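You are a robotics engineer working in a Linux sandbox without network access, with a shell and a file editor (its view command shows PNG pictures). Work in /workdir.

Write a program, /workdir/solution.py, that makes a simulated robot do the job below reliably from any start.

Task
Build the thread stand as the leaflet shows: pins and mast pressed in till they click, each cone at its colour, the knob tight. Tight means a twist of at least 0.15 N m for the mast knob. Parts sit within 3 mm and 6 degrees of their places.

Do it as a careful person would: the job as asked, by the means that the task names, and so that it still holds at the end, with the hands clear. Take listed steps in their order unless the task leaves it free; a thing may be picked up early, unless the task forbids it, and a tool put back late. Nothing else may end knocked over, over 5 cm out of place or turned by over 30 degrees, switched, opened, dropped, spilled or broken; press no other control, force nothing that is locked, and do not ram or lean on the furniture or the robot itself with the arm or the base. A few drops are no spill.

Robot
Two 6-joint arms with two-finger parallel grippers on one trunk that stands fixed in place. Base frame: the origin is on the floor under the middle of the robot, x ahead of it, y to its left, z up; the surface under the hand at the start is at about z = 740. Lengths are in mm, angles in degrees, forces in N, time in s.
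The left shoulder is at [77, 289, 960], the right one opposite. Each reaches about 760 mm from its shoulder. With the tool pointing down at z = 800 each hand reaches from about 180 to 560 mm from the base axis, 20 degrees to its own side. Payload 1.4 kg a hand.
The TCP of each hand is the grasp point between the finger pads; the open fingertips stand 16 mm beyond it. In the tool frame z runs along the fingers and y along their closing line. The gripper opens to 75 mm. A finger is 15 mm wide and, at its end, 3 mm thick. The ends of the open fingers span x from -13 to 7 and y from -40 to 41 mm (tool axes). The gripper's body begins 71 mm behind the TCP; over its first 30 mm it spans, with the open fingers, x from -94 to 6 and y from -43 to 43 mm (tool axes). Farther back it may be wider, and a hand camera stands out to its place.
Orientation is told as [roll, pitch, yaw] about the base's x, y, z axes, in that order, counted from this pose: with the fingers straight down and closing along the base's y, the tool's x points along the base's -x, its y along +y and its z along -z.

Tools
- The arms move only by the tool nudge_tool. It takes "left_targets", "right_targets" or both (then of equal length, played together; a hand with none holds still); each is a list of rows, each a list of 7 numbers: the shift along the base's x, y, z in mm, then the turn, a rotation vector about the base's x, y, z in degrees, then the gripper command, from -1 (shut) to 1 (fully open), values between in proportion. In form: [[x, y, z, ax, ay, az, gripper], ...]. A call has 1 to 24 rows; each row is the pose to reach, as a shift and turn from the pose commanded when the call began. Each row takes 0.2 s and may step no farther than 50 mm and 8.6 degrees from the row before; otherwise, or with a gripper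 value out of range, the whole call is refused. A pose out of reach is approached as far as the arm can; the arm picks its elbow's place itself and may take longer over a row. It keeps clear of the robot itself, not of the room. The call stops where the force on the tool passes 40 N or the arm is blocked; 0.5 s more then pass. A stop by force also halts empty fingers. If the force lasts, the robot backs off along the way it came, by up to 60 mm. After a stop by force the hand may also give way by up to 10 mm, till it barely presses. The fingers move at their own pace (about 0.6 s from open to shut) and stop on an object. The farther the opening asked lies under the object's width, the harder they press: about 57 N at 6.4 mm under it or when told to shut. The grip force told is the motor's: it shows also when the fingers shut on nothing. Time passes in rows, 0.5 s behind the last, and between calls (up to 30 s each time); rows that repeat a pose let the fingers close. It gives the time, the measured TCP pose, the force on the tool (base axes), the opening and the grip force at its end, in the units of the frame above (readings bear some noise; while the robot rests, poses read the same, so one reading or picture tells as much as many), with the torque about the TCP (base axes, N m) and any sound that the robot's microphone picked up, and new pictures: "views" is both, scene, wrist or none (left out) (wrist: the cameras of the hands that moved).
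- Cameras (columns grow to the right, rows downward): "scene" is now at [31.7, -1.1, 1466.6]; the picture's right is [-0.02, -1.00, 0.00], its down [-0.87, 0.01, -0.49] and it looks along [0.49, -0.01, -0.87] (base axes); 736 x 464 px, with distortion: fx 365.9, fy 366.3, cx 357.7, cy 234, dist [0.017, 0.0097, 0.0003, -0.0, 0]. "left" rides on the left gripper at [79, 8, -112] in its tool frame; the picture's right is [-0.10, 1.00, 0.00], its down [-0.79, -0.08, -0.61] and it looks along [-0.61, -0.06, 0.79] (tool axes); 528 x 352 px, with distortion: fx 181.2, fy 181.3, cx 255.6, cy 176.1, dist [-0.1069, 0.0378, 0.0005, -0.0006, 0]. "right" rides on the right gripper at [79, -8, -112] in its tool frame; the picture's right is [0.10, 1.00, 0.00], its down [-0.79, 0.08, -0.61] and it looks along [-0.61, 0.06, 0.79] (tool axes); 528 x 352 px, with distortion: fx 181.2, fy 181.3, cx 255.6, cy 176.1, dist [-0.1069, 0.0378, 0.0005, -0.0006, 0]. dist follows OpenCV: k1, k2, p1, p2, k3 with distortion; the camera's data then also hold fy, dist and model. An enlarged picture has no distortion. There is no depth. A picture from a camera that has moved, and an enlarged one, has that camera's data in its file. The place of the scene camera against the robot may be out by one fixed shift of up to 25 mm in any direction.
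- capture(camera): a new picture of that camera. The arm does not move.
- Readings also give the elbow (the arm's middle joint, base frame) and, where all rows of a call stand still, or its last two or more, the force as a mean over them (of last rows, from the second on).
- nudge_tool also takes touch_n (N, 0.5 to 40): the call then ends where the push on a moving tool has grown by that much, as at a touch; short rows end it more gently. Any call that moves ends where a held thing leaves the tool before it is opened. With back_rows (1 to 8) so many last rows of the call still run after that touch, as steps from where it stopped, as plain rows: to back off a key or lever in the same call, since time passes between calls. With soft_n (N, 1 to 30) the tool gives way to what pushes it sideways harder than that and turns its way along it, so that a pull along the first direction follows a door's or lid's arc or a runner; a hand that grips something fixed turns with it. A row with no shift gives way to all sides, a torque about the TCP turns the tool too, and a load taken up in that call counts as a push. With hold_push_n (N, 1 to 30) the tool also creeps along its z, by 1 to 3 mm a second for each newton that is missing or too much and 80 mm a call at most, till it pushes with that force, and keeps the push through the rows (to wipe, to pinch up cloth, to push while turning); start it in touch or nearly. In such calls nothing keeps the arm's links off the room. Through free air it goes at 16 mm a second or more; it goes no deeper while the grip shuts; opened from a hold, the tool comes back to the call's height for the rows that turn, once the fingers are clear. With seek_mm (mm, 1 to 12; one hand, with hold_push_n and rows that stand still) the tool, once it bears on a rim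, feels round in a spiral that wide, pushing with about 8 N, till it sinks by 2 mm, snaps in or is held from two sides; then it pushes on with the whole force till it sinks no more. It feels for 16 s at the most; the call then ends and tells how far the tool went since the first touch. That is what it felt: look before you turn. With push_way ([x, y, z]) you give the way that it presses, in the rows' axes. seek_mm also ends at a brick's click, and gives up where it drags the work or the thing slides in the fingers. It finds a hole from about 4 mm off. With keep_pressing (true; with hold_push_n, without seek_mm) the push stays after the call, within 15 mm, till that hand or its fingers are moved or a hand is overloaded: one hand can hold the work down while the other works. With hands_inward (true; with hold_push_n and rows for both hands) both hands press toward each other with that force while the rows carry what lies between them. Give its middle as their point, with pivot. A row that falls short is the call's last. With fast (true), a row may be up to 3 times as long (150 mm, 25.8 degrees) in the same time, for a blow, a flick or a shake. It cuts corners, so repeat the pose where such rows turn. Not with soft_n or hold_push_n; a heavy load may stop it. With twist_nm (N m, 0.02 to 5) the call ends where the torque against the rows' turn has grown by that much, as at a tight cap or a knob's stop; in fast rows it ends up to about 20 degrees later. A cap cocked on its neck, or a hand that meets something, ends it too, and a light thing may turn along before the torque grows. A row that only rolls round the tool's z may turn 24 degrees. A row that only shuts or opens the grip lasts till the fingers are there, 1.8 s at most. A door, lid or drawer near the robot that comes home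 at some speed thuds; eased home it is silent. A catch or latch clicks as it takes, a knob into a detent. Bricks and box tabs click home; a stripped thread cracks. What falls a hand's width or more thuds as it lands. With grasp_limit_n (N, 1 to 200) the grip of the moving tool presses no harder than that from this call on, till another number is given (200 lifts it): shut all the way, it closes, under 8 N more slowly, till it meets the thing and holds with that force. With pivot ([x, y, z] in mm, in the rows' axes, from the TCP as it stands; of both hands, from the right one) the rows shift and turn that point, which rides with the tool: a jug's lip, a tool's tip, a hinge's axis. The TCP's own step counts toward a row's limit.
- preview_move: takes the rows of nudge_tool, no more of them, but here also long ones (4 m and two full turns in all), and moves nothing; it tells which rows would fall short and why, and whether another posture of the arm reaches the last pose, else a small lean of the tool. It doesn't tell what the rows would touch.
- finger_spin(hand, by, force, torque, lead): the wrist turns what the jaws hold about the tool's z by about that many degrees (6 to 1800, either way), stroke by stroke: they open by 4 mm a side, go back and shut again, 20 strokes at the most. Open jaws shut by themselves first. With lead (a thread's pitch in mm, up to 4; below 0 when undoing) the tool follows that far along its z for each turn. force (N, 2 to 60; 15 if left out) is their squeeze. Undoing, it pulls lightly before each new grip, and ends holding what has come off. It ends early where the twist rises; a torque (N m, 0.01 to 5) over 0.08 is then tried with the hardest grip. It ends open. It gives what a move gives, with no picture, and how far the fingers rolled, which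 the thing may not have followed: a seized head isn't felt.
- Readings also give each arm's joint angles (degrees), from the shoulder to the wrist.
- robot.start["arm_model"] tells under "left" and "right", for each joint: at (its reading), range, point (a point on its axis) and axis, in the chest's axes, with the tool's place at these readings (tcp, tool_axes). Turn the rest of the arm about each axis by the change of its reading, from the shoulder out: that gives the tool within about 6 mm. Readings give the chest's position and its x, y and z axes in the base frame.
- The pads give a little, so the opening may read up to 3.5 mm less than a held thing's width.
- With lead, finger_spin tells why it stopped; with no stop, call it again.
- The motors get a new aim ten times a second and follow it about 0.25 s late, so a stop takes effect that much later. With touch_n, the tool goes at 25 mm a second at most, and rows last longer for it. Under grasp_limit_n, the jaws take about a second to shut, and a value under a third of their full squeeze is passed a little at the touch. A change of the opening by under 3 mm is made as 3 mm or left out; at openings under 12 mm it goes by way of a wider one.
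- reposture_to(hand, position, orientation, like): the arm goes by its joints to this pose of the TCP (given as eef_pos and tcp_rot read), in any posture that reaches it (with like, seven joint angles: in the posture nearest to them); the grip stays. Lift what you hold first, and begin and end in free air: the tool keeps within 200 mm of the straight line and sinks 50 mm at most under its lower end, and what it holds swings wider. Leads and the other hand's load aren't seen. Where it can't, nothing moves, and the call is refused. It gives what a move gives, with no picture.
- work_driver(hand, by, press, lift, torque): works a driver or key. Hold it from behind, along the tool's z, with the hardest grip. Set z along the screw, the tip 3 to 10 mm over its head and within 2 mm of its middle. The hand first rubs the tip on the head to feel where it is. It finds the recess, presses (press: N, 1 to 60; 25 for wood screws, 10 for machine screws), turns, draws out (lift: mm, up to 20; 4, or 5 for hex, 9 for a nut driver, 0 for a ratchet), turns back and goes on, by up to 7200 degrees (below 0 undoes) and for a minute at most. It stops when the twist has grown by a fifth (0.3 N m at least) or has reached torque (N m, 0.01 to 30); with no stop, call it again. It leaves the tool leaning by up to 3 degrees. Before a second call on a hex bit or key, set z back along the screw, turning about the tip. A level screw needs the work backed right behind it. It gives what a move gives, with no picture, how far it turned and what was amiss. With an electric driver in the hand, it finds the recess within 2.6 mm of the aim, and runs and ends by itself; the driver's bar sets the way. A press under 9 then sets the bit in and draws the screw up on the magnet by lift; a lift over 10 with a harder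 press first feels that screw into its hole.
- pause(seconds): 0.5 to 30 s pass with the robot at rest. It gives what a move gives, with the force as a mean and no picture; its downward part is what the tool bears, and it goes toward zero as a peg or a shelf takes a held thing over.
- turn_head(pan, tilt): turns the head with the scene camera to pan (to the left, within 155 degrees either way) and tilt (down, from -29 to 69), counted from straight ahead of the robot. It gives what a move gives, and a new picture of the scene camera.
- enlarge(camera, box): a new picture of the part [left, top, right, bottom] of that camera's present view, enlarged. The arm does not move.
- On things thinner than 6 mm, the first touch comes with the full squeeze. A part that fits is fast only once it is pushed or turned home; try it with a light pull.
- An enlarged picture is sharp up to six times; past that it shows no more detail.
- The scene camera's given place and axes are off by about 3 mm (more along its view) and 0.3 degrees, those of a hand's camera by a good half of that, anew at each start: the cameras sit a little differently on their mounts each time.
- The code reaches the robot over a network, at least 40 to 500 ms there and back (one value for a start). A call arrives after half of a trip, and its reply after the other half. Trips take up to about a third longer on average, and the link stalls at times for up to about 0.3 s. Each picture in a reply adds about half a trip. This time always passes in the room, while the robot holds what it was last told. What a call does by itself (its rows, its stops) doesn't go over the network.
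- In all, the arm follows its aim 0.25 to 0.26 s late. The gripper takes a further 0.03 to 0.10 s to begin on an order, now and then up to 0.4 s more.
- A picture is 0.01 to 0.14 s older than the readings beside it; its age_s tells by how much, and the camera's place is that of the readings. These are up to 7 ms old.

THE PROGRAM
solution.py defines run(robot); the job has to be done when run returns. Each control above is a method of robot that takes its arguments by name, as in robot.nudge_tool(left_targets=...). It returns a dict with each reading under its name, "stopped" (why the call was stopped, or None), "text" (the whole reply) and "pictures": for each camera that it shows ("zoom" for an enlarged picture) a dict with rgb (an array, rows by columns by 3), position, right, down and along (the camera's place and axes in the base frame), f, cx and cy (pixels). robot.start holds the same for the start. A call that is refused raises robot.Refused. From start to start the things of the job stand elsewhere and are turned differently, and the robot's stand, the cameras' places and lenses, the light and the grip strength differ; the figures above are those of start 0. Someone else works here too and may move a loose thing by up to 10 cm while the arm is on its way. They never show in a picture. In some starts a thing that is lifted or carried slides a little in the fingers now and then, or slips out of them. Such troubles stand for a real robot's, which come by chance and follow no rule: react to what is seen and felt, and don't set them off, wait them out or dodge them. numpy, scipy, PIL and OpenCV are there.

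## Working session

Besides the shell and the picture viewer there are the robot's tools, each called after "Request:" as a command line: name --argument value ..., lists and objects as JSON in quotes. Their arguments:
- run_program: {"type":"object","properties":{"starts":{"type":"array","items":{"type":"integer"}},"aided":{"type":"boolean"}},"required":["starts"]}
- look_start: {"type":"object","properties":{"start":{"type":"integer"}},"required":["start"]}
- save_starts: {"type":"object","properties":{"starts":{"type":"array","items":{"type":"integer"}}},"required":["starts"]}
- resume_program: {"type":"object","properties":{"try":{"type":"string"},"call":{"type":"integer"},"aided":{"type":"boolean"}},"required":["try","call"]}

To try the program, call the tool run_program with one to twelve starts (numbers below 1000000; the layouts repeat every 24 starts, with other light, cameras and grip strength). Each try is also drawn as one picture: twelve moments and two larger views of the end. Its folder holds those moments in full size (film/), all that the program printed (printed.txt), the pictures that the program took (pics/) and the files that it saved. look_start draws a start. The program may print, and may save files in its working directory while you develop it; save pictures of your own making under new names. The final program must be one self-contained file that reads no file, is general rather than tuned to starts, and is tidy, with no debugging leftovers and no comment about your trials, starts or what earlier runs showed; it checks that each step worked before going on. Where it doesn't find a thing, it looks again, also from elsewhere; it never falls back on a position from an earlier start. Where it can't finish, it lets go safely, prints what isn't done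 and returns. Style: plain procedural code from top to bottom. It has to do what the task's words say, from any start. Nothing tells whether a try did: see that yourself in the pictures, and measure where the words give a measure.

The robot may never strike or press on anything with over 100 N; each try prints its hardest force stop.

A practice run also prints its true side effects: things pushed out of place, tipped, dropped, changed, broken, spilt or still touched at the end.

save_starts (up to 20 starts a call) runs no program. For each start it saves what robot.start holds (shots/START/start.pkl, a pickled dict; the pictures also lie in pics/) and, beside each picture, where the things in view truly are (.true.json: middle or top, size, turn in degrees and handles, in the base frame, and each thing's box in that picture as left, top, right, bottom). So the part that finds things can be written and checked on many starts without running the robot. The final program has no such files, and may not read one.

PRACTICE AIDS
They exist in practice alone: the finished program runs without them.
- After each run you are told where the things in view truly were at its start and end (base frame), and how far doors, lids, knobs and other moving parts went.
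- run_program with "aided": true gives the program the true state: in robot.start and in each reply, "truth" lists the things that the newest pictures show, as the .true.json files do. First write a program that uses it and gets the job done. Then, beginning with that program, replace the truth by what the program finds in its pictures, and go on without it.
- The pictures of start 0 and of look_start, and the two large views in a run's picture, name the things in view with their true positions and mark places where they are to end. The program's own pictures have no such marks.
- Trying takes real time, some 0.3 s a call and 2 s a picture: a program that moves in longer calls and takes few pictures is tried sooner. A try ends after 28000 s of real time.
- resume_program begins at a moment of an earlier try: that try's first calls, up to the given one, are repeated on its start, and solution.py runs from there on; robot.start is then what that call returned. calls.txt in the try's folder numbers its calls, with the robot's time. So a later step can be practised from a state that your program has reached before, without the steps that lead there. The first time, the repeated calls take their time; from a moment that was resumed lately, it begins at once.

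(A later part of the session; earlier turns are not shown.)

```bash
cd /workdir/dev/src; cat 05_dev.py 10_head.py 20_arms.py
```

```text
import pickle, time
import numpy as np, cv2
np.set_printoptions(precision=1, suppress=True, linewidth=220)
LOGF = []
def log(*a):
    if not LOGF: LOGF.append(open('log.txt', 'w'))
    t = S.get('reading', {}).get('time', 0)
    print(f'[{S.get("calls",0)} {t:.0f}s]', *[round(float(x), 2) if isinstance(x, (float, np.floating)) else x for x in a], file=LOGF[0], flush=True)
def dump(name, view, *edge_sets):
    im = np.ascontiguousarray(view['rgb'][:, :, ::-1])
    for k, e in enumerate(edge_sets):
        if len(e):
            for p in project(view, e[:, :3]): cv2.circle(im, tuple(np.round(np.clip(p,-999,9999)).astype(int)), 1 if k else 0, [(255, 0, 255), (0, 255, 0), (0, 0, 255)][k % 3], -1)
    cv2.imwrite(f'{S.get("calls",0):04d}_{name}.jpg', im, [1, 88])
def drawn(thing, view, pose=None):
    t = thing if pose is None else dict(thing, pose=pose)
    e = placed(outline(t, view['pose'][0], 3), t['pose']); return e[visible(view, e, [thing])]
def pack(v):
    if v is None: return None
    if 'jpg' not in v: v['jpg'] = cv2.imencode('.jpg', v['rgb'], [1, 96])[1]
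    if 'blocked' in v and 'png' not in v: v['png'] = cv2.imencode('.png', v['blocked'])[1]
    return {k: x for k, x in v.items() if k not in ('image', 'hsv', 'even', 'rgb', 'blocked')}
def unpack(v):
    if v is None: return None
    v = dict(v); v['rgb'] = cv2.imdecode(v['jpg'], 1); v['image'] = cv2.GaussianBlur(v['rgb'].astype(np.float32) / 255, (0, 0), .6)
    v['blocked'] = cv2.imdecode(v['png'], 0) if 'png' in v else hand_mask(v) if v.get('camera') in HANDS and not isinstance(S[v['camera']]['holds'], int) else np.zeros(v['rgb'].shape[:2], np.uint8)
    return v
def keep(name, view, **more):
    ix = lambda t: next((i for i, p in enumerate(S['parts']) if p is t), None)
    light = lambda t: {k: (pack(x) if k == 'view' else x) for k, x in t.items()}
    st = {k: S[k] for k in S if k not in ('robot', 'truth', 'second')}
    st['fixed'] = [light(t) for t in S['fixed']]; st['parts'] = [light(t) for t in S['parts']]; st['head'] = pack(S['head'])
    st['reading'] = {k: x for k, x in S['reading'].items() if k not in ('pictures', 'arm_model')}
    for h in HANDS: st[h] = dict(S[h], holds=ix(S[h]['holds']), lens=pack(S[h]['lens']))
    if 'thing' in more: more['thing'] = ix(more['thing'])
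    if 'second' in more: more['second'] = pack(more['second'])
    pickle.dump(dict(S=st, view=pack(view), **more), open(f'{S.get("calls",0):04d}_{name}.pkl', 'wb'))
def restore(data, robot=None):
    d = pickle.load(open(data, 'rb')) if isinstance(data, str) else pickle.loads(data); S.clear(); S.update(d['S']); S['head'] = unpack(S['head'])
    for t in S['fixed'] + S['parts']:
        t['view'] = unpack(t.get('view'))
        for k, x in dict(last_seen=None, missed_at=None, handled=False, home=False, done=False, failures=[], hunts=0).items(): t.setdefault(k, x)
    for h in HANDS: S[h]['lens'] = unpack(S[h]['lens']); S[h]['holds'] = None if S[h]['holds'] is None else S['parts'][S[h]['holds']]
    S['second'] = unpack(d.get('second'))
    if robot is not None: S['robot'] = Spy(robot)
    return unpack(d['view']), (S['parts'][d['thing']] if d.get('thing') is not None else None)
def note(what, *a):
    if what in ('settle', 'travel', 'say'): log(what, *a)
    if what == 'locate':
        view, edges, spread, x, share, count = a
        log('locate', view['camera'], 'WIDE' if spread > 1 else '', x, share, count)
    if what == 'located' and not a[0]['located']: log('locate FAILED'); dump('nolocate', a[0], marks_in(a[0]))
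    if what == 'before':
        name, thing, views = a; S['was'] = thing['pose']
        keep(name, views[0], thing=thing, **({'second': views[1]} if name == 'held' and len(views) > 1 else {}))
    if what == 'after':
        name, thing, views, share, hand = a; t = inverse(tool(hand)) if name == 'held' else (np.zeros(3), EYE3)
        log(name, tint_of(thing), difference(compose(t, thing['pose']), compose(t, S['was'])), share, 'ev', evidence(views[0], thing), 'w', opening(hand))
        for k, view in enumerate(views[:1 + (name == 'held')]): dump(name + 'H' * k, view, drawn(thing, view, S['was']), drawn(thing, view))
    if what == 'state': state(*a)
    if what == 'look':
        hand, thing = a
        if thing['kind'] in STEEL: p = held_pose(hand); v = close_up(hand, p[0], 30); dump('gauge', v, drawn(thing, v, p))
    if what == 'press':
        hand, force, goal, give = a; r = S['reading']; q = read_angles(hand)
        state(hand, f'press {force}', goal)
        _, J = jacobian(lambda x: difference(forward(hand, x), forward(hand, q)), q)
        tau = np.degrees(J[:3].T @ r[hand + '_force']) / 1000 + J[3:].T @ r[hand + '_ft_torque']
        log('   lead', joints(hand, S[hand]['command'])[0] - q, 'tau', tau, 'off', q - joints_for(hand, goal)[0])
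    if what == 'plan':
        m = a[0]; h = m['hand']
        one = lambda t: f"tilt {np.degrees(np.arccos(-t[1][2,2])):.0f} margin {reach_margin(h,t):.0f} J {joints_for(h,t)[0].round()}"
        log('==== PLAN', tint_of(m['thing']), h, m['cost'], 'from', (m['thing']['pose'][0] - S['base'][0]).round(), 'up' if is_upright(m['thing']) else 'LYING', 'to', (m['place'][0] - S['base'][0]).round(), 'last' if m['last'] else 'VIA', 'grip', compose(inverse(m['thing']['pose']), m['take'])[0], one(m['take']), '>', one(m['give']), f'cpu {time.process_time():.0f}')
    if what == 'found':
        thing, view, score = a; log('found', tint_of(thing), score, *([(thing['pose'][0] - S['base'][0]).round(), thing['pose'][1][:, 2]] if thing['pose'] else []))
    if what == 'view':
        name, view, things = a; dump(name, view, *[np.vstack([drawn(t, view) for t in things if t['pose'] is not None] + [np.zeros((0, 12))])]); keep(name, view)
class Spy:
    def __init__(s, robot): s.r = robot; s.start = robot.start; s.Refused = robot.Refused
    def __getattr__(s, name):
        def call(**kw):
            S['calls'] = S.get('calls', 0) + 1
            r = getattr(s.r, name)(**kw)
            if name == 'nudge_tool':
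                with open('trace.pkl', 'ab') as f: pickle.dump((S['calls'], kw, {k: x for k, x in r.items() if k not in ('pictures', 'text', 'truth')}, {h: (S[h]['command'], S[h]['shoulder']) for h in HANDS}), f)
            if 'truth' in r: S['truth'] = r['truth']
            known = ('time', 'left_', 'right_', 'chest', 'head', 'left joints', 'right joints')
            extra = [l for l in r['text'].split('\n') if not l.startswith(known)]
            if name != 'enlarge' and (extra or r['stopped']): log('  SAYS', name, r['stopped'], '|', ' | '.join(l for l in extra if not r['stopped'] or r['stopped'] not in l))
            return r
        return call
def state(hand, tag='', goal=None):
    r = S['reading']; t = tool(hand)
    log(tag, hand, 'at', t[0], 'miss' if goal else '', difference(t, goal) if goal else '', 'F', r[hand + '_force'], 'T', r[hand + '_ft_torque'], 'w', r[hand + '_gripper_width'], 'g', r[hand + '_grip_force'])
"""Builds the thread stand of the leaflet with two soft arms.

Everything is measured in pictures.  The head camera finds the base and the parts; the hand cameras
find the base again and so tell where the hands truly are, which the motors' readings do not.
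Lengths are in mm, angles in degrees.
"""
import contextlib
import functools
import itertools

import cv2
import numpy as np
from scipy.linalg import block_diag
from scipy.ndimage import gaussian_filter1d

UP = np.array([0., 0., 1.])
EYE3 = np.eye(3)
DOWN = np.diag([-1., 1., -1.])
HANDS = ('left', 'right')

# Heights of the table, the mat on it and the top of the stand's base.
TABLE, MAT, DECK = 740., 751., 769.
PIN_HOLES = (122., 52., -52., -122.)

# The state of a run: the robot, its last reading, both arms and all that has been found.
S = {}


class Trouble(Exception):
    """A step did not work out."""


# ---------------------------------------------------------------- geometry

def turn(vector):
    return cv2.Rodrigues(np.radians(np.asarray(vector, float)))[0]


def turn_of(matrix):
    return np.degrees(cv2.Rodrigues(np.asarray(matrix, float))[0].ravel())


def length(vector):
    return float(np.linalg.norm(vector))


def unit(vector):
    return vector / max(length(vector), 1e-9)


def heading(vector):
    return float(np.degrees(np.arctan2(vector[1], vector[0])))


def wrapped(angle, period=360.):
    return (angle + period / 2) % period - period / 2


def about_z(angle):
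    return turn([0, 0, angle])


def leaning(yaw, tilt):
    """The tool pointing down, its tip swung outward by tilt toward the direction yaw."""
    return about_z(yaw) @ turn([0, -tilt, 0]) @ DOWN


def swing(start, end):
    """The shortest turn that brings one direction onto another."""
    axis = np.cross(start, end)
    return turn(unit(axis) * np.degrees(np.arctan2(length(axis), start @ end)))


def compose(a, b):
    """A pose is a place and three axes; both may be stacks of many."""
    return a[0] + (a[1] @ np.asarray(b[0], float)[..., None])[..., 0], a[1] @ b[1]


def inverse(a):
    back = np.swapaxes(a[1], -1, -2)
    return -(back @ a[0][..., None])[..., 0], back


def stacked(poses):
    return np.array([pose[0] for pose in poses]), np.array([pose[1] for pose in poses])


def raised(pose, height):
    return pose[0] + height * UP, pose[1]


def shifted(pose, shift):
    return pose[0] + shift, pose[1]


def between(a, b, share):
    return a[0] + share * (b[0] - a[0]), turn(share * turn_of(b[1] @ a[1].T)) @ a[1]


def difference(a, b):
    """The shift and the turn that lead from pose b to pose a."""
    return np.r_[a[0] - b[0], turn_of(a[1] @ b[1].T)]


def displaced(pose, step):
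    return pose[0] + step[:3], turn(step[3:]) @ pose[1]


def jacobian(function, x, step=1e-3):
    value = function(x)
    return value, np.stack([(function(x + step * e) - value) / step for e in np.eye(len(x))], -1)


# ---------------------------------------------------------------- the arms

UPPER_ARM, FOREARM, FOREARM_BEND, WRIST = 264., 252.24, 13.76, 74.
TCP_FROM_WRIST = np.array([44., 0., 166.3])
JOINT_LOW = np.array([-140., -80., 2., -88., 2., -118.])
JOINT_HIGH = np.array([140., 115., 175., 88., 178., 118.])
JOINT_PLAY = np.array([.05, .27, .12, .52, .52, .55])

# Spread of the errors of a reading: six joint offsets, a shift, the camera's mount (shift and turn)
# and a remainder (shift and turn) that holds only near the present posture.
ERROR_SPREAD = np.array([.6, .6, .6, 3, 3, 3, 15, 15, 15, .4, .4, .4, .3, .3, .3, .7, .7, .7, .17, .17, .17])

# What play in the joints or a load can add to that remainder.
SLACK = np.r_[np.zeros(15), 3, 3, 3, .8, .8, .8]


def side_of(hand):
    return 1. if hand == 'right' else -1.


def other(hand):
    return 'left' if hand == 'right' else 'right'


def shoulder(hand):
    return S[hand]['shoulder']


def joints(hand, pose):
    """The joint angles for a read pose, and how far the arm is stretched between shoulder and wrist."""
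    side = side_of(hand)
    x, y, z = np.moveaxis(pose[0] - pose[1] @ TCP_FROM_WRIST - shoulder(hand), -1, 0)
    azimuth = np.arctan2(y, x)
    ahead, left, up = np.moveaxis(pose[1], (-2, -1), (0, 1))
    outward = np.cos(azimuth) * ahead + np.sin(azimuth) * left
    across = np.cos(azimuth) * left - np.sin(azimuth) * ahead
    sway = -np.arcsin(np.clip(across[2], -1, 1))
    pitch = np.arctan2(outward[2], up[2]) % (2 * np.pi)
    roll = np.arctan2(across[0], across[1])
    out, high = np.hypot(x, y) - 20 - WRIST * np.sin(pitch), z - WRIST * np.cos(pitch)
    stretch = np.hypot(out, high)
    bend = np.arccos(np.clip((stretch ** 2 - UPPER_ARM ** 2 - FOREARM ** 2) / (2 * UPPER_ARM * FOREARM), -1, 1))
    lift = np.arctan2(out, high) - np.arctan2(FOREARM * np.sin(bend), UPPER_ARM + FOREARM * np.cos(bend))
    elbow = bend + np.radians(FOREARM_BEND)
    angles = [side * azimuth, lift, elbow, pitch - lift - elbow, np.pi / 2 + side * sway, side * roll]
    return np.degrees(np.stack(angles, -1)), stretch


def forward(hand, angles):
    side = side_of(hand)
    slopes = np.radians([angles[1], angles[1] + angles[2] - FOREARM_BEND, angles[1:4].sum()])
    links = np.array([UPPER_ARM, FOREARM, WRIST])
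    plane = about_z(side * angles[0])
    axes = plane @ turn([0, angles[1:4].sum(), 0]) @ turn([side * (angles[4] - 90), 0, 0]) @ about_z(side * angles[5])
    wrist = shoulder(hand) + plane @ [20 + links @ np.sin(slopes), 0, links @ np.cos(slopes)]
    return wrist + axes @ TCP_FROM_WRIST, axes


def true_of(hand, read, errors=None):
    """Where the tool truly is at a read pose."""
    e = S[hand]['errors'] if errors is None else errors
    place, axes = forward(hand, joints(hand, read)[0] + e[:6])
    return displaced((place + e[6:9] + axes @ e[9:12], axes @ turn(e[12:15])), e[15:])


def joints_for(hand, true):
    """The joint readings at which the tool truly has a pose, and the arm's stretch there."""
    e = S[hand]['errors']
    place, axes = displaced(true, -e[15:])
    axes = axes @ turn(-e[12:15])
    angles, stretch = joints(hand, (place - e[6:9] - axes @ e[9:12], axes))
    return angles - e[:6], stretch


def reach_margin(hand, true):
    """What is left to the arm's limits at a pose, in mm of stretch or thirds of a degree."""
    angles, stretch = joints_for(hand, true)
    angular = 3 * np.minimum(angles - JOINT_LOW, JOINT_HIGH - angles).min(-1)
    return np.minimum(np.minimum(512 - stretch, stretch - 170), angular)


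def reading(hand):
    roll, pitch, yaw = S['reading'][hand + '_tcp_rot']
    axes = about_z(yaw) @ turn([0, pitch, 0]) @ turn([roll, 0, 0]) @ DOWN
    return np.array(S['reading'][hand + '_eef_pos'], float), axes


def tool(hand):
    return true_of(hand, reading(hand))


def opening(hand):
    return float(S['reading'][hand + '_gripper_width'])


def start_arms():
    for hand in HANDS:
        start = S['robot'].start
        picture = start['pictures'][hand]
        read = reading(hand)
        mount = compose(inverse(read), camera_pose(picture))
        axis = np.array(start['chest position'], float) + start['arm_model'][hand]['point'][0]
        S[hand] = dict(
            shoulder=np.array([axis[0], axis[1], start['chest position'][2]]), command=read, grip=1., holds=None,
            lost=False, errors=np.zeros(21), doubt=np.diag(ERROR_SPREAD ** 2), checked_at=None, lens=picture,
            mount=mount, told_mount=mount)


def read_angles(hand):
    return joints(hand, reading(hand))[0]


def send(hand, reads, grips=None, views='none', **options):
    """Plays read poses, 24 rows to a call, till something stops the hand; returns the last reply."""
    arm = S[hand]
    grips = [arm['grip']] * len(reads) if grips is None else grips
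    for first in range(0, len(reads), 24):
        last = min(first + 24, len(reads)) - 1
        rows = [[float(v) for v in (*difference(reads[k], arm['command']), grips[k])] for k in range(first, last + 1)]
        S['reading'] = reply = S['robot'].nudge_tool(**{hand + '_targets': rows}, views=views, **options)
        S['heard'] += reply['text'].partition('heard:')[2].partition('\n')[0]
        arm['command'], arm['grip'] = reads[last], grips[last]
        if reply['stopped']:
            arm['command'] = reading(hand)
            arm['lost'] = arm['lost'] or 'left the tool' in reply['stopped']
            break
    return reply


def rows_to(start, end, shift=48., angle=8.3):
    step = difference(end, start)
    count = int(np.ceil(max(length(step[:3]) / shift, length(step[3:]) / angle, 1e-6)))
    return [between(start, end, (k + 1) / count) for k in range(count)]


def drive(hand, postures, rest=1, **options):
    """Commands one set of joint angles after the other, and repeats the last."""
    reads = [S[hand]['command']]
    for angles in postures:
        reads += rows_to(reads[-1], forward(hand, angles))
    return send(hand, reads[1:] + reads[-1:] * rest, **options)


def move(hand, *poses, shift=38., **options):
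    """Moves through true poses, with a little more for the joints' friction; returns why it stopped."""
    path = [tool(hand)]
    for pose in poses:
        path += rows_to(path[-1], pose, shift, 7.)
    angles = joints_for(hand, stacked(path))[0]
    return drive(hand, angles[1:] + JOINT_PLAY * np.clip(np.diff(angles, axis=0) / .1, -1, 1), **options)['stopped']


def anchor(hand):
    """In free air the command cannot lie farther off than the joints' friction allows; the rest is sag or drift."""
    angles = read_angles(hand)
    lead = joints(hand, S[hand]['command'])[0] - angles
    S[hand]['command'] = forward(hand, angles + np.clip(lead, -JOINT_PLAY, JOINT_PLAY))


def miss_of(hand, goal, point):
    """The way from a point of the tool to where a pose would have it."""
    return compose(goal, (point, EYE3))[0] - compose(tool(hand), (point, EYE3))[0]


def joint_slopes(hand, angles, point):
    """How a point of the tool moves with each joint, in mm a degree."""
    return jacobian(lambda a: compose(forward(hand, a), (point, EYE3))[0], angles)[1]


def settle(hand, goal, within=1., point=(0, 0, 0), along=UP, tries=12):
    """Creeps up to a true pose till a point of the tool is near a line through its place, or the tool touches.

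    The wrist's joints stick too much for small steps, so these are left to the first three.
    """
    for attempt in range(tries):
        anchor(hand)
        angles, miss = read_angles(hand), miss_of(hand, goal, point)
        askew = length(difference(goal, tool(hand))[3:]) > 1.2 + attempt / 10
        if length(miss - miss[2] * along) < within + attempt / 15 and abs(miss[2]) < 1.5 + attempt / 10 and not askew:
            break
        way = joints_for(hand, goal)[0] - angles
        if not askew:
            way = np.r_[.8 * np.linalg.solve(joint_slopes(hand, angles, point)[:, :3], miss), 0, 0, 0]
        if drive(hand, [angles + way + JOINT_PLAY * np.clip(way / .1, -1, 1)], rest=2, touch_n=10)['stopped']:
            break
    note('settle', hand, attempt, miss - miss[2] * along, miss[2], difference(goal, tool(hand))[3:])  #DEV


def grip_for(width):
    return float(np.clip(width / 37.5 - 1, -1, 1))


def set_opening(hand, width, **options):
    return send(hand, [S[hand]['command']] * 2, [grip_for(width)] * 2, **options)
```

```bash
cd /workdir/dev/src; cat 30_cameras.py 40_shapes.py
```

```text
# ---------------------------------------------------------------- cameras and edges

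GREY = np.array([.33, .34, .33])


def camera_pose(picture):
    axes = np.stack([picture['right'], picture['down'], picture['along']], 1)
    u, _, v = np.linalg.svd(axes)
    return np.array(picture['position'], float), u @ v


def project(view, points, pose=None):
    place, axes = view['pose'] if pose is None else pose
    local = (np.asarray(points, float) - place) @ axes
    depth = np.maximum(local[..., 2], 1.)
    x, y = local[..., 0] / depth, local[..., 1] / depth
    if 'dist' in view:
        r2 = np.minimum(x * x + y * y, 4.)
        k = 1 + r2 * (view['dist'][0] + r2 * view['dist'][1])
        x, y = k * x, k * y
    return np.stack([view['f'] * x + view['cx'], view.get('fy', view['f']) * y + view['cy']], -1)


def in_view(view, points, border=4):
    height, width = view['rgb'].shape[:2]
    pixels = project(view, points)
    ray = np.asarray(points, float) - view['pose'][0]
    ahead = ray @ view['pose'][1][:, 2] > .4 * np.linalg.norm(ray, axis=-1)
    return ahead & (pixels >= border).all(-1) & (pixels <= [width - 1 - border, height - 1 - border]).all(-1)


def on_level(view, pixels, height):
    """The points at a height that pixels of an undistorted view show."""
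    pixels = np.asarray(pixels, float)
    local = np.concatenate([(pixels - [view['cx'], view['cy']]) / view['f'], np.ones(pixels.shape[:-1] + (1,))], -1)
    rays = local @ view['pose'][1].T
    return view['pose'][0] + rays * ((height - view['pose'][0][2]) / np.minimum(rays[..., 2], -.02))[..., None]


def view_of(picture, camera):
    """A picture with its camera's true pose, as far as that is known."""
    view = dict(picture, camera=camera, cx=picture['cx'] - .5, cy=picture['cy'] - .5,
                image=cv2.GaussianBlur(picture['rgb'].astype(np.float32) / 255, (0, 0), .6))
    if camera == 'scene':
        view['pose'] = displaced(camera_pose(picture), S['head_error'])
    else:
        view['read'] = compose(camera_pose(picture), inverse(S[camera]['told_mount']))
        view['pose'] = compose(true_of(camera, view['read']), S[camera]['mount'])
    view['blocked'] = hand_mask(view)
    return view


def lens_of(camera):
    return S['head'] if camera == 'scene' else S[camera]['lens']


def enlarged(camera, box=None):
    """A sharp picture of a box of a camera's view, or of all of it."""
    height, width = lens_of(camera)['rgb'].shape[:2]
    left, top, right, bottom = (0, 0, width - 1, height - 1) if box is None else box
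    wide = min(max(right - left, (bottom - top) * width / height, width / 6), width - 1)
    high = wide * (height - 1) / (width - 1)
    x = np.clip((left + right - wide) / 2, 0, width - 1 - wide)
    y = np.clip((top + bottom - high) / 2, 0, height - 1 - high)
    reply = S['robot'].enlarge(camera=camera, box=[float(v) for v in (x, y, x + wide, y + high)])
    return view_of(reply['pictures']['zoom'], camera)


def close_up(camera, points, margin=10.):
    """A sharp picture that just shows the points, with a margin in mm round them."""
    lens = lens_of(camera)
    pose = displaced(camera_pose(lens), S['head_error']) if camera == 'scene' else compose(tool(camera), S[camera]['mount'])
    points = np.atleast_2d(points)
    pixels = project(lens, points, pose)
    spare = margin * lens['f'] / np.linalg.norm(points - pose[0], axis=1).min()
    return enlarged(camera, np.r_[pixels.min(0) - spare, pixels.max(0) + spare])


# An edge sample is a row: its point, the way out of the shape, the way along the edge, and the colour
# step expected on the way out (zeros: any step).

def line_edge(start, end, outward, spacing, step=(0, 0, 0)):
    start, end = np.asarray(start, float), np.asarray(end, float)
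    count = max(2, int(length(end - start) / spacing))
    points = start + ((np.arange(count) + .7) / (count + .4))[:, None] * (end - start)
    return np.c_[points, np.tile(np.r_[outward, unit(end - start), step], (count, 1))]


def box_edges(x0, x1, y0, y1, z, spacing, step=(0, 0, 0)):
    return np.vstack([line_edge((x0, y0, z), (x1, y0, z), (0, -1, 0), spacing, step),
                      line_edge((x1, y0, z), (x1, y1, z), (1, 0, 0), spacing, step),
                      line_edge((x1, y1, z), (x0, y1, z), (0, 1, 0), spacing, step),
                      line_edge((x0, y1, z), (x0, y0, z), (-1, 0, 0), spacing, step)])


def ring_edge(centre, radius, count, step=(0, 0, 0)):
    angles = (np.arange(count) + .5) * 2 * np.pi / count
    outward = np.c_[np.cos(angles), np.sin(angles), np.zeros(count)]
    return np.c_[centre + radius * outward, outward, np.cross(UP, outward), np.tile(step, (count, 1))]


def placed(edges, pose):
    place, axes = pose
    return np.c_[edges[:, :3] @ axes.T + place, edges[:, 3:6] @ axes.T, edges[:, 6:9] @ axes.T, edges[:, 9:]]


def edge_normals(view, edges, pose=None):
    pixels = project(view, edges[:, :3], pose)
    along = project(view, edges[:, :3] + .05 * edges[:, 6:9], pose) - pixels
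    outward = project(view, edges[:, :3] + .05 * edges[:, 3:6], pose) - pixels
    normals = np.c_[along[:, 1], -along[:, 0]] / np.maximum(np.linalg.norm(along, axis=1), 1e-9)[:, None]
    return pixels, normals * np.where((normals * outward).sum(1) < 0, -1, 1)[:, None]


def find_edges(view, edges, reach, pose=None):
    """Looks across each edge sample, by up to reach pixels: the pixels found, their normals, which were."""
    pixels, normals = edge_normals(view, edges, pose)
    offsets = np.arange(-np.ceil(reach) - 2, np.ceil(reach) + 2.1, .5)
    spots = (pixels[:, None] + offsets[:, None] * normals[:, None]).astype(np.float32)
    colours = cv2.remap(view['image'], spots[..., 0], spots[..., 1], cv2.INTER_LINEAR, borderMode=cv2.BORDER_REPLICATE)
    slopes = 2 * gaussian_filter1d(colours, max(1.6, reach / 5), axis=1, order=1)
    signed = edges[:, 9:].any(1)[:, None]
    strength = np.where(signed, (slopes * edges[:, None, 9:]).sum(2), .6 * np.linalg.norm(slopes, axis=2))
    before, here, after = strength[:, 3:-5], strength[:, 4:-4], strength[:, 5:-3]
    score = np.where((here >= before) & (here > after) & (here > .008), np.sqrt(np.abs(here)), 0)
    best = (score * np.exp(-.5 * (offsets[4:-4] / reach) ** 2)).argmax(1)
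    rows = np.arange(len(edges))
    a, b, c = before[rows, best], here[rows, best], after[rows, best]
    offset = offsets[4:-4][best] + np.clip(.25 * (a - c) / np.minimum(a - 2 * b + c, -1e-9), -.5, .5)
    return pixels + offset[:, None] * normals, normals, score[rows, best] > 0


def fit_edges(scenes, prior, reaches, start=None):
    """Fits numbers with a prior spread (a covariance) to edges in pictures.

    scenes(x) lists (view, edges, camera pose); the reaches are pixels of the sharpest view.  Returns the numbers,
    what the pictures alone tell of them (an information matrix), and the share and the number of the samples
    that lie on an edge.
    """
    stiffness = np.linalg.inv(prior)
    x = np.zeros(len(prior)) if start is None else np.array(start, float)
    told, good = 0 * prior, np.zeros(0, bool)
    for reach in reaches:
        shown = [scene for scene in scenes(x) if len(scene[1])]
        if not shown:
            break
        sizes = [view['f'] / np.linalg.norm(edges[:, :3] - pose[0], axis=1).min() for view, edges, pose in shown]
        found = [find_edges(view, edges, max(1.5, reach * size / max(sizes)), pose)
                 for (view, edges, pose), size in zip(shown, sizes)]
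        pixels, normals, seen = (np.concatenate(part) for part in zip(*found))

        def misses(numbers):
            drawn = np.vstack([project(view, edges[:, :3], pose) for view, edges, pose in scenes(numbers)])
            return ((drawn - pixels) * normals).sum(1)

        miss, slope = jacobian(misses, x)
        scale = max(.35, reach / 4)
        step = np.zeros(len(x))
        for _ in range(6):
            weight = seen / (1 + ((miss + slope @ step) / scale) ** 2) / (2.5 * scale) ** 2
            told = slope.T * weight @ slope
            step = -np.linalg.solve(told + stiffness, slope.T * weight @ miss + stiffness @ x)
        x = x + step
        good = seen & (np.abs(miss + slope @ step) < 1.)
    return x, told, float(good.mean()) if len(good) else 0., int(good.sum())


# ---------------------------------------------------------------- shapes

# A thing is a dict with its kind and its pose: the middle of its foot, and its axes with z along it.
# It is made of pieces, each from one height to another: round with two radii, or square with two half sides.
SHAPES = {
    'pin': (('round', 0, 2.5, 2.8, 4), ('round', 2.5, 74, 4, 4), ('round', 74, 82, 4, 1.5)),
    'disc': (('round', 0, 4.8, 24.8, 24.8),),
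    'holder': (('round', 0, 9.5, 12.5, 12.5), ('round', 9.5, 30.2, 12.5, 9.5)),
    'cone': (('round', 0, 75.5, 24.2, 17.2), ('round', 75.5, 86, 9, 8.5)),
    'mast': (('square', 0, 1.5, 3.7, 5.7), ('square', 1.5, 160.3, 5, 7), ('square', 160.3, 165, 4, 4),
             ('round', 165, 176.5, 3, 3)),
    'bar': (('square', 0, 8, 9, 138),),
    'knob': (('round', 0, 6, 7, 7), ('round', 6, 16.3, 12.7, 12.7), ('round', 16.3, 19.3, 11.5, 7.9)),
    'base': (('square', 0, 18, 45.5, 158),),
    'rack': (('square', 0, 20.4, 14, 82),),
    'block': (('square', 0, 23, 18, 20),),
    'pedestal': (('round', 0, 7, 20, 20),),
    'cleats': (('square', 0, 10, 54, 166),),
    'mat': (('square', 0, 11, 174, 374),),
    'leaflet': (('square', 0, 302, 1, 212),),
    'plate': (('square', 0, 150, 150, 415),),
    'shoulder': (('round', 0, 130, 80, 80),),
}

# The mouths of the holes in a thing: at which height, how far along y, and their radius.
MOUTHS = {
    'disc': ((0, 0, 4.8), (4.8, 0, 4.8)),
    'holder': ((0, 0, 4.4), (30.2, 0, 4.4)),
    'cone': ((0, 0, 14), (86, 0, 6.8)),
    'bar': tuple((z, y, 3.6) for z in (0, 8) for y in PIN_HOLES),
    'knob': ((0, 0, 3.2),),
}


def distance_to(thing, points):
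    """How far points lie outside a thing (inside: below zero)."""
    local = (points - thing['pose'][0]) @ thing['pose'][1]
    x, y, z = np.abs(local[..., 0]), np.abs(local[..., 1]), local[..., 2]
    distance = np.inf
    for form, low, high, a, b in SHAPES[thing['kind']]:
        if form == 'round':
            across = np.hypot(x, y) - np.interp(z, (low, high), (a, b))
        else:
            across = np.hypot(np.maximum(x - a, 0), np.maximum(y - b, 0)) + np.minimum(np.maximum(x - a, y - b), 0)
        along = np.maximum(low - z, z - high)
        outside = np.hypot(np.maximum(across, 0), np.maximum(along, 0))
        distance = np.minimum(distance, outside + np.minimum(np.maximum(across, along), 0))
    return distance


def height_of(kind):
    return SHAPES[kind][-1][2]


def is_round(kind):
    return SHAPES[kind][0][0] == 'round'


@functools.cache
def hull_points(kind):
    """Points all over the outside of a thing, in its own axes."""
    points = []
    for form, low, high, a, b in SHAPES[kind]:
        for share in np.linspace(0, 1, 2 + int((high - low) / 25)):
            z = low + share * (high - low)
            if form == 'round':
                points += list(ring_edge(z * UP, a + share * (b - a), 16 if a > 5 else 8)[:, :3])
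            else:
                points += [(x, y, z) for x in (-a, a) for y in np.linspace(-b, b, 2 + int(b / 10))]
    return np.array(points, float)


@functools.cache
def size_of(kind):
    """The radius of a ball that holds a thing."""
    return float(np.linalg.norm(hull_points(kind) - height_of(kind) / 2 * UP, axis=1).max())


def hull_of(thing):
    return hull_points(thing['kind']) @ thing['pose'][1].T + thing['pose'][0]


def point_of(thing, height):
    return thing['pose'][0] + thing['pose'][1][:, 2] * height


def middle_of(thing):
    return point_of(thing, height_of(thing['kind']) / 2)


def outline(thing, eye, spacing):
    """The edges of a thing that show from a place, in its own axes."""
    kind, eye = thing['kind'], (eye - thing['pose'][0]) @ thing['pose'][1]
    edges = []
    for form, low, high, a, b in SHAPES[kind]:
        if form == 'square':
            edges += [box_edges(-a, a, -b, b, z, spacing) for z in (low, high)]
            edges += [line_edge((x, y, low), (x, y, high), (x, y, 0), spacing) for x in (-a, a) for y in (-b, b)]
            continue
        edges += [ring_edge(z * UP, radius, 4 + int(6.3 * radius / spacing)) for z, radius in ((low, a), (high, b))
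                  if kind in ('cone', 'knob') or z in (0, height_of(kind))]
        facing = (a + (b - a) / (high - low) * (eye[2] - low)) / max(length(eye[:2]), 1e-6)
        for side in (-1, 1) if abs(facing) < 1 else ():
            out = about_z(heading(eye) + side * np.degrees(np.arccos(facing)))[:, 0]
            edges.append(line_edge(a * out + low * UP, b * out + high * UP, out, spacing))
    edges += [ring_edge(np.array([0, y, z]), radius, 4 + int(6.3 * radius / spacing)) for z, y, radius in MOUTHS.get(kind, ())]
    edges = np.vstack(edges)
    rays = eye - edges[:, :3]
    steps = 2 * size_of(kind) * .65 ** np.arange(12)[:, None] / np.linalg.norm(rays, axis=1)[:, None, None]
    depth = distance_to(dict(kind=kind, pose=(np.zeros(3), EYE3)), edges[:, None, :3] + steps * rays[:, None])
    return edges[depth.min(1) > -.12]


# A finger's sections from its tip back: z, the least x and the thickness (tool axes).
FINGER = np.array([(16, -9, 3), (0, -18, 7), (-20, -30, 14), (-42, -48, 24), (-60, -56, 26)], float)

# A finger's outline as its hand's camera sees it: lines from point to point, and the way out along y.
FINGER_OUTLINE = (((4.8, 3.8, 14.8), (4.8, 7.9, -8.2), 1), ((4.8, 9.5, -13.2), (4.8, 15.8, -28.2), 1),
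                  ((4.8, 0, 14.8), (-5.7, 0, 14.8), -1), ((-5.7, 0, 14.8), (-25.3, 0, -10.2), -1))

# Boxes round the gripper's body, the wrist and the hand's camera: from and to along the tool's x, y and z.
HAND_BOXES = (((-94, 6), (-55, 55), (-115, -60)), ((-90, 2), (-48, 48), (-240, -115)),
              ((0, 105), (-32, 32), (-145, -90)))


def finger_points(width):
    """Points all over the two fingers, in the tool's axes."""
    points = []
    for z in (16, 8, 0, -10, -20, -31, -42, -52, -60):
        low, thick = (np.interp(-z, -FINGER[:, 0], FINGER[:, k]) for k in (1, 2))
        points += [(x, y + width / 2, z) for x in np.linspace(low, 5, 2 + int(-low / 15)) for y in (0, thick)]
    return np.array(points), np.array(points) * [1, -1, 1]


def hand_balls(hand):
    """Balls (x, y, z, radius) in the tool's axes that cover the shut hand, and how each goes along as it opens."""
    lens, axes = S[hand]['mount']
    camera = lens - 11 * axes[:, 2]
    body = [(x, y, -73, 12) for x in (-84, -64, -44, -24, -4) for y in (-42, -14, 14, 42)]
    body += [(-44, 0, -112, 32), (-44, 0, -150, 34), (-44, 0, -185, 45), (-85, 0, -105, 18), (*camera, 19)]
    body += [(x, camera[1], -124, 10) for x in (5, 25, 45, 65)]
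    fingers = finger_points(0)
    balls = np.vstack([np.c_[np.vstack(fingers), np.zeros(2 * len(fingers[0]))], body])
    return balls, np.r_[np.repeat([.5, -.5], len(fingers[0])), np.zeros(len(body))]


def forearm_points(hand, poses):
    """Points along the forearm, the wrist and the motor that stands out from it, for a stack of the tool's poses."""
    first, second, third, fourth = np.radians(joints_for(hand, poses)[0].T[:4])
    pitch = second + third + fourth
    slopes = np.stack([second, second + third - np.radians(FOREARM_BEND), pitch, pitch - np.pi / 2], 1)
    links = [(UPPER_ARM, FOREARM * share, 0, 0) for share in (.4, .6, .8, 1)]
    links = np.array(links + [(UPPER_ARM, FOREARM, WRIST, 0), (UPPER_ARM, FOREARM, WRIST - 10, 55)]).T
    out, azimuth = 20 + np.sin(slopes) @ links, side_of(hand) * first[:, None]
    points = np.stack([out * np.cos(azimuth), out * np.sin(azimuth), np.cos(slopes) @ links], -1)
    return points + shoulder(hand) + S[hand]['errors'][6:9]


def gaps(points, radii, things, far=40.):
    """For each row of balls, the least gap to any of the things, up to far."""
    least = np.full(len(points), float(far))
    low, high = points.min(1) - radii.max() - far, points.max(1) + radii.max() + far
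    for thing in things:
        hull = hull_of(thing)
        rows = np.flatnonzero((low < hull.max(0)).all(1) & (high > hull.min(0)).all(1))
        offsets = np.abs(points[rows] - (hull.max(0) + hull.min(0)) / 2) - np.ptp(hull, axis=0) / 2
        row, column = np.nonzero(np.maximum(np.maximum(offsets[..., 0], offsets[..., 1]), offsets[..., 2]) < radii + far)
        np.minimum.at(least, rows[row], distance_to(thing, points[rows[row], column]) - radii[column])
    return least


def arm_points(hand, poses, widths):
    """The balls of a hand and its forearm in the room, for a stack of poses: their middles and their radii."""
    balls, spread = hand_balls(hand)
    points = balls[:, :3] @ np.swapaxes(poses[1], 1, 2) + poses[0][:, None]
    points += spread[:, None] * (np.reshape(widths, (-1, 1)) * poses[1][:, :, 1])[:, None]
    forearm = forearm_points(hand, poses)
    return np.concatenate([points, forearm], 1), np.r_[balls[:, 3], np.full(forearm.shape[1], 40.)]


def standing_things(without=()):
    held = [S[hand]['holds'] for hand in HANDS]
    return [thing for thing in S['fixed'] + S['parts']
            if thing['pose'] is not None and not any(thing is t for t in (*without, *held))]


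def held_pose(hand, tool_pose=None):
    return compose(tool(hand) if tool_pose is None else tool_pose, S[hand]['holds']['in_hand'])


def bulk(hand, poses):
    """The balls of a hand, its forearm and its load, for a stack of poses: their middles and their radii."""
    points, radii = arm_points(hand, poses, max(opening(hand), 37.5 * (S[hand]['grip'] + 1)))
    held = S[hand]['holds']
    if held is None:
        return points, radii
    load = hull_of(dict(held, pose=held['in_hand'])) @ np.swapaxes(poses[1], 1, 2) + poses[0][:, None]
    return np.concatenate([points, load], 1), np.r_[radii, np.zeros(load.shape[1])]


def hand_mask(view):
    """Marks the pixels that a hand covers: the camera's own, or for the head camera one that holds a thing."""
    mask = np.zeros(view['rgb'].shape[:2], np.uint8)
    for hand in HANDS:
        own = view['camera'] == hand
        if own or (view['camera'] == 'scene' and S[hand]['holds'] is not None):
            eye = S[hand]['mount'] if own else compose(inverse(tool(hand)), view['pose'])
            boxes = [list(itertools.product(*box)) for box in HAND_BOXES[:1 if own else 3]]
            for piece in (*finger_points(opening(hand)), *boxes):
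                corners = np.clip(project(view, piece, eye), -9000, 9000)
                cv2.fillConvexPoly(mask, cv2.convexHull(corners.astype(np.int32)), 1)
            mask = cv2.dilate(mask, np.ones((int(4 * view['f'] / length(eye[0])) | 1,) * 2, np.uint8))
    return mask


def hidden(view, points, without=()):
    """Which points other things or a hand hide in a view."""
    eye = view['pose'][0]
    rays = eye - points
    far = np.linalg.norm(rays, axis=1)
    rays = rays / far[:, None]
    things = [thing for thing in standing_things(without) if thing['kind'] in (*RESTS, 'base')]
    things += [dict(kind=S[hand]['holds']['kind'], pose=held_pose(hand)) for hand in HANDS
               if S[hand]['holds'] is not None and not any(S[hand]['holds'] is t for t in without)]
    covered = np.zeros(len(points), bool)
    for thing in things:
        size = size_of(thing['kind'])
        closest = ((middle_of(thing) - points) * rays).sum(1)
        near = np.linalg.norm(points + closest[:, None] * rays - middle_of(thing), axis=1) < size + 2
        if near.any():
            steps = np.clip(closest[near, None] + np.arange(-size, size + 3, 3.), 4, far[near, None])
            gaps = distance_to(thing, points[near, None] + steps[..., None] * rays[near, None]).min(1)
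            covered[near] |= gaps < (-.5 if thing['kind'] in ('base', 'disc') else 1.)
    u, v = np.clip(project(view, points), 0, np.array(view['blocked'].shape[::-1]) - 1).astype(int).T
    return covered | (view['blocked'][v, u] > 0)


def visible(view, edges, without=()):
    keep = in_view(view, edges[:, :3])
    keep[keep] = ~hidden(view, edges[keep, :3], without)
    return keep
```

```bash
cd /workdir/dev/src; cat 50_base.py
```

```text
# ---------------------------------------------------------------- the base, and the hands' true places

COLOURS = {'yellow': (.85, .68, .12), 'green': (.2, .58, .28), 'red': (.75, .13, .13), 'blue': (.13, .3, .72)}
CREAM = np.array([.88, .84, .68])


def base_edges(colours=None):
    """The edges of the base and of the mat under it, from the top of the mast's hole."""
    edges = [box_edges(-55, 36, -158, 158, 0, 7, -GREY), box_edges(-5.3, 5.3, -7.3, 7.3, 0, 4, GREY),
             box_edges(-244.3, 104, -374, 374, MAT - DECK, 14, (.7, .3, 0))]
    for k, y in enumerate(PIN_HOLES):
        step = unit(CREAM - COLOURS[colours[k]]) * .6 if colours else (0, 0, 0)
        edges += [box_edges(-50.1, -33.1, y - 17, y + 17, .45, 5, step), ring_edge(np.array([0, y, 0]), 4.3, 8, GREY)]
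    return np.vstack(edges)


def on_base(x=0., y=0., z=0.):
    return compose(S['base'], (np.array([x, y, z]), EYE3))


def plan_view(view, height, x_range, y_range, scale):
    """The view laid flat on a level: rows run along x, columns along y."""
    x, y = np.meshgrid(np.arange(*x_range, scale), np.arange(*y_range, scale), indexing='ij')
    pixels = project(view, np.stack([x, y, 0 * x + height], -1)).astype(np.float32)
    return cv2.remap(view['image'], pixels[..., 0], pixels[..., 1], cv2.INTER_LINEAR)


def spot_base(view):
    """The rough pose of the base: a long pale board on a dark ground."""
    flat = plan_view(view, DECK, (150, 850), (-550, 550), 3.) @ GREY.astype(np.float32)
    x, y = np.meshgrid(np.arange(-40, 41) * 3., np.arange(-70, 71) * 3., indexing='ij')
    best = (-1, None)
    for yaw in np.arange(-24, 25, 3):
        u, v, _ = np.moveaxis(np.stack([x, y, 0 * x], -1) @ about_z(yaw), -1, 0)
        pattern = ((u > -58) & (u < 36) & (np.abs(v) < 158)).astype(np.float32)
        for hole in PIN_HOLES:
            pattern[(u > -50) & (u < -33) & (np.abs(v - hole) < 17)] = .5
        mask = ((u > -100) & (u < 80) & (np.abs(v) < 195)).astype(np.float32)
        match = np.nan_to_num(cv2.matchTemplate(flat, pattern, cv2.TM_CCOEFF_NORMED, mask=mask), posinf=0)
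        _, score, _, (column, row) = cv2.minMaxLoc(match)
        if score > best[0]:
            best = (score, (np.array([150 + 3. * (row + 40), -550 + 3. * (column + 70), DECK]), about_z(yaw)))
    return best[1] if best[0] > .55 else None


def fit_base(views, spread, reaches, colours=None):
    """Fits the base's place and turn, and the head camera's height and lean."""
    model, base, error = base_edges(colours), S['base'], S['head_error']
    shown = [model[in_view(view, placed(model, base)[:, :3])] for view in views]

    def outcome(x):
        return (base[0] + [x[0], x[1], 0], about_z(x[2]) @ base[1]), error + [0, 0, x[3], x[4], x[5], 0]

    def scenes(x):
        pose, head = outcome(x)
        return [(view, placed(edges, pose), displaced(camera_pose(view), head)) for view, edges in zip(views, shown)]

    x, _, share, _ = fit_edges(scenes, np.diag(np.square(spread)), reaches)
    S['base'], S['head_error'] = outcome(x)
    for view in views:
        view['pose'] = displaced(camera_pose(view), S['head_error'])
    return share


def colour_at(view, point):
    u, v = np.round(project(view, point)).astype(int)
    return view['image'][max(v - 2, 0):v + 3, max(u - 2, 0):u + 3].reshape(-1, 3).mean(0)


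def read_labels(view):
    """The colour of the label before each pin hole."""
    seen = [unit(colour_at(view, on_base(-41.5, y)[0])) for y in PIN_HOLES]
    return max(itertools.permutations(COLOURS),
               key=lambda order: sum(colour @ unit(np.array(COLOURS[name])) for colour, name in zip(seen, order)))


def find_base():
    for pan, tilt in ((-3, 57), (-3, 48), (15, 57), (-20, 57)):
        S['head'] = S['robot'].turn_head(pan=pan, tilt=tilt)['pictures']['scene']
        S['head_error'] = np.zeros(6)
        view = enlarged('scene')
        S['base'] = spot_base(view)
        if S['base'] is None:
            continue
        fit_base([view], (10, 10, 3, 15, .1, .1), (7, 5, 4, 3, 2, 2))
        near = close_up('scene', [on_base(x, y)[0] for x in (-60, 40) for y in (-160, 160)], 15)
        S['labels'] = read_labels(near)
        if fit_base([near, view], (5, 5, 1, 8, .25, .25), (6, 4, 3, 2, 1.5), S['labels']) > .6:
            S['marks'] = placed(base_edges(S['labels']), S['base'])
            S['fixed'] += [dict(kind='mat', pose=on_base(-70, 0, TABLE - DECK))]
            S['fixed'] += [dict(kind=kind, pose=on_base(-9.5, 0, MAT - DECK)) for kind in ('cleats', 'base')]
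            return
    raise Trouble('the base is not to be seen')


def find_mount(hand, views):
    """Finds where a hand's camera truly sits, by the open fingers in one more picture added to the views."""
    arm = S[hand]
    picture = send(hand, [arm['command']], views='wrist')['pictures'][hand]
    arm['told_mount'] = compose(inverse(reading(hand)), camera_pose(picture))
    gap = np.array([0, opening(hand) / 2, 0])
    edges = np.vstack([line_edge((start + gap) * side, (end + gap) * side, (0, out * side[1], 0), 1.5, GREY)
                       for start, end, out in FINGER_OUTLINE for side in ((1, 1, 1), (1, -1, 1))])
    views.append(close_up(hand, placed(edges, tool(hand))[:, :3], 8))
    shift, _, share, _ = fit_edges(lambda x: [(view, edges, shifted(arm['told_mount'], x)) for view in views],
                                   2.25 * EYE3, (12, 9, 6, 4, 2.5, 1.5))
    note('say', 'mount', hand, arm['told_mount'][0], shift, share)  #DEV
    arm['mount'] = shifted(arm['told_mount'], shift * (share > .5))


def rough_turn(view, edges, limit):
    """The turn of a hand camera, by up to limit, that lays the edges best on its picture."""
    soft = cv2.GaussianBlur(view['image'], (0, 0), 2)
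    across, down = cv2.Sobel(soft, -1, 1, 0) / 8, cv2.Sobel(soft, -1, 0, 1) / 8
    corner = np.array(soft.shape[1::-1]) - 1
    swings = np.linspace(-limit, limit, 7 + 2 * int(.6 * limit))
    best = (-np.inf, None)
    for angles in itertools.product(swings, swings, np.linspace(-.4, .4, 5) * limit):
        step = np.r_[0, 0, 0, view['pose'][1] @ angles]
        pixels, normals = edge_normals(view, edges, displaced(view['pose'], step))
        inside = ((pixels > 0) & (pixels < corner)).all(1)
        u, v = np.round(pixels[inside]).astype(int).T
        slopes = across[v, u] * normals[inside, :1] + down[v, u] * normals[inside, 1:]
        score = np.tanh((slopes * edges[inside, 9:]).sum(1) / .03).sum()
        if score > best[0]:
            best = (score, step)
    return best[1]


def marks_in(view):
    """The edges of the mat, the base and the steel parts that are fast in it, as far as a view shows them."""
    marks = [S['marks'][visible(view, S['marks'])]]
    for thing in S['parts']:
        if thing['kind'] in STEEL and thing['done']:
            edges = placed(outline(thing, view['pose'][0], 4.), thing['pose'])
            marks.append(edges[visible(view, edges, [thing])])
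    return np.vstack(marks)


def fit_camera(view, pose, prior):
    """Fits the pose of a hand camera to the marks; returns its step, the information on it and the share that fits."""
    spread, start, reaches, needed = np.sqrt(np.trace(prior[3:, 3:])), np.zeros(6), (4, 2.5, 1.5), 25
    view['pose'] = pose
    if spread > 1:
        rough = S['marks'][in_view(view, S['marks'][:, :3])][::2] if spread > 3 else marks_in(view)
        start = rough_turn(view, rough, min(3 * spread, 15))
        reaches, needed = (10, 8, 6, 4, 3, 2, 1.5), 120 if spread > 3 else 40
    view['pose'] = displaced(pose, start)
    edges = marks_in(view)
    step, told, share, count = fit_edges(lambda x: [(view, edges, displaced(pose, x))], prior, reaches, start)
    note('locate', view, edges, spread, step, share, count)  #DEV
    return step, told, share * (count >= needed)


def locate(hand, loaded=False):
    """Corrects a hand's errors by the marks in its camera's picture; returns the view.

    Where the marks are not near where they should be, or under a load, it allows for the arm's slack.
    """
    arm = S[hand]
    view = enlarged(hand)
    if arm['checked_at'] is not None:
        gone = difference(view['read'], arm['checked_at'])
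        keep = np.r_[np.ones(15), np.full(6, .9 * np.exp(-length(gone[:3]) / 120 - length(gone[3:]) / 25))]
        arm['errors'] = arm['errors'] * keep
        arm['doubt'] = arm['doubt'] * np.outer(keep, keep) + np.diag((1 - keep ** 2) * ERROR_SPREAD ** 2)
    arm['checked_at'] = view['read']
    pose = compose(true_of(hand, view['read']), arm['mount'])
    _, slope = jacobian(lambda e: difference(compose(true_of(hand, view['read'], e), arm['mount']), pose),
                        arm['errors'], .01)
    errors, best = arm['errors'], .5
    for doubt in (arm['doubt'], arm['doubt'] + np.diag(SLACK ** 2))[loaded:]:
        prior = slope @ doubt @ slope.T
        step, told, share = fit_camera(view, pose, prior)
        if share > best + .05:
            best, gain = share, doubt @ slope.T @ np.linalg.inv(prior)
            arm['errors'] = errors + gain @ step
            arm['doubt'] = doubt - gain @ (prior - np.linalg.inv(np.linalg.inv(prior) + told)) @ gain.T
        if share > .85:
            break
    view.update(pose=compose(true_of(hand, view['read']), arm['mount']), located=best > .5)
    note('located', view)  #DEV
    return view


def head_view(points, margin):
    """A close-up of the head camera, lined up with the marks of the base in it."""
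    view = close_up('scene', points, margin)
    edges = S['marks'][visible(view, S['marks'])]
    shift, _, share, count = fit_edges(lambda x: [(view, edges, shifted(view['pose'], x))], np.diag([.5, .5, .01]), (4, 2.5, 1.5))
    note('say', 'head', shift, share, count)  #DEV
    view['pose'] = shifted(view['pose'], shift * (share > .6))
    return view
```

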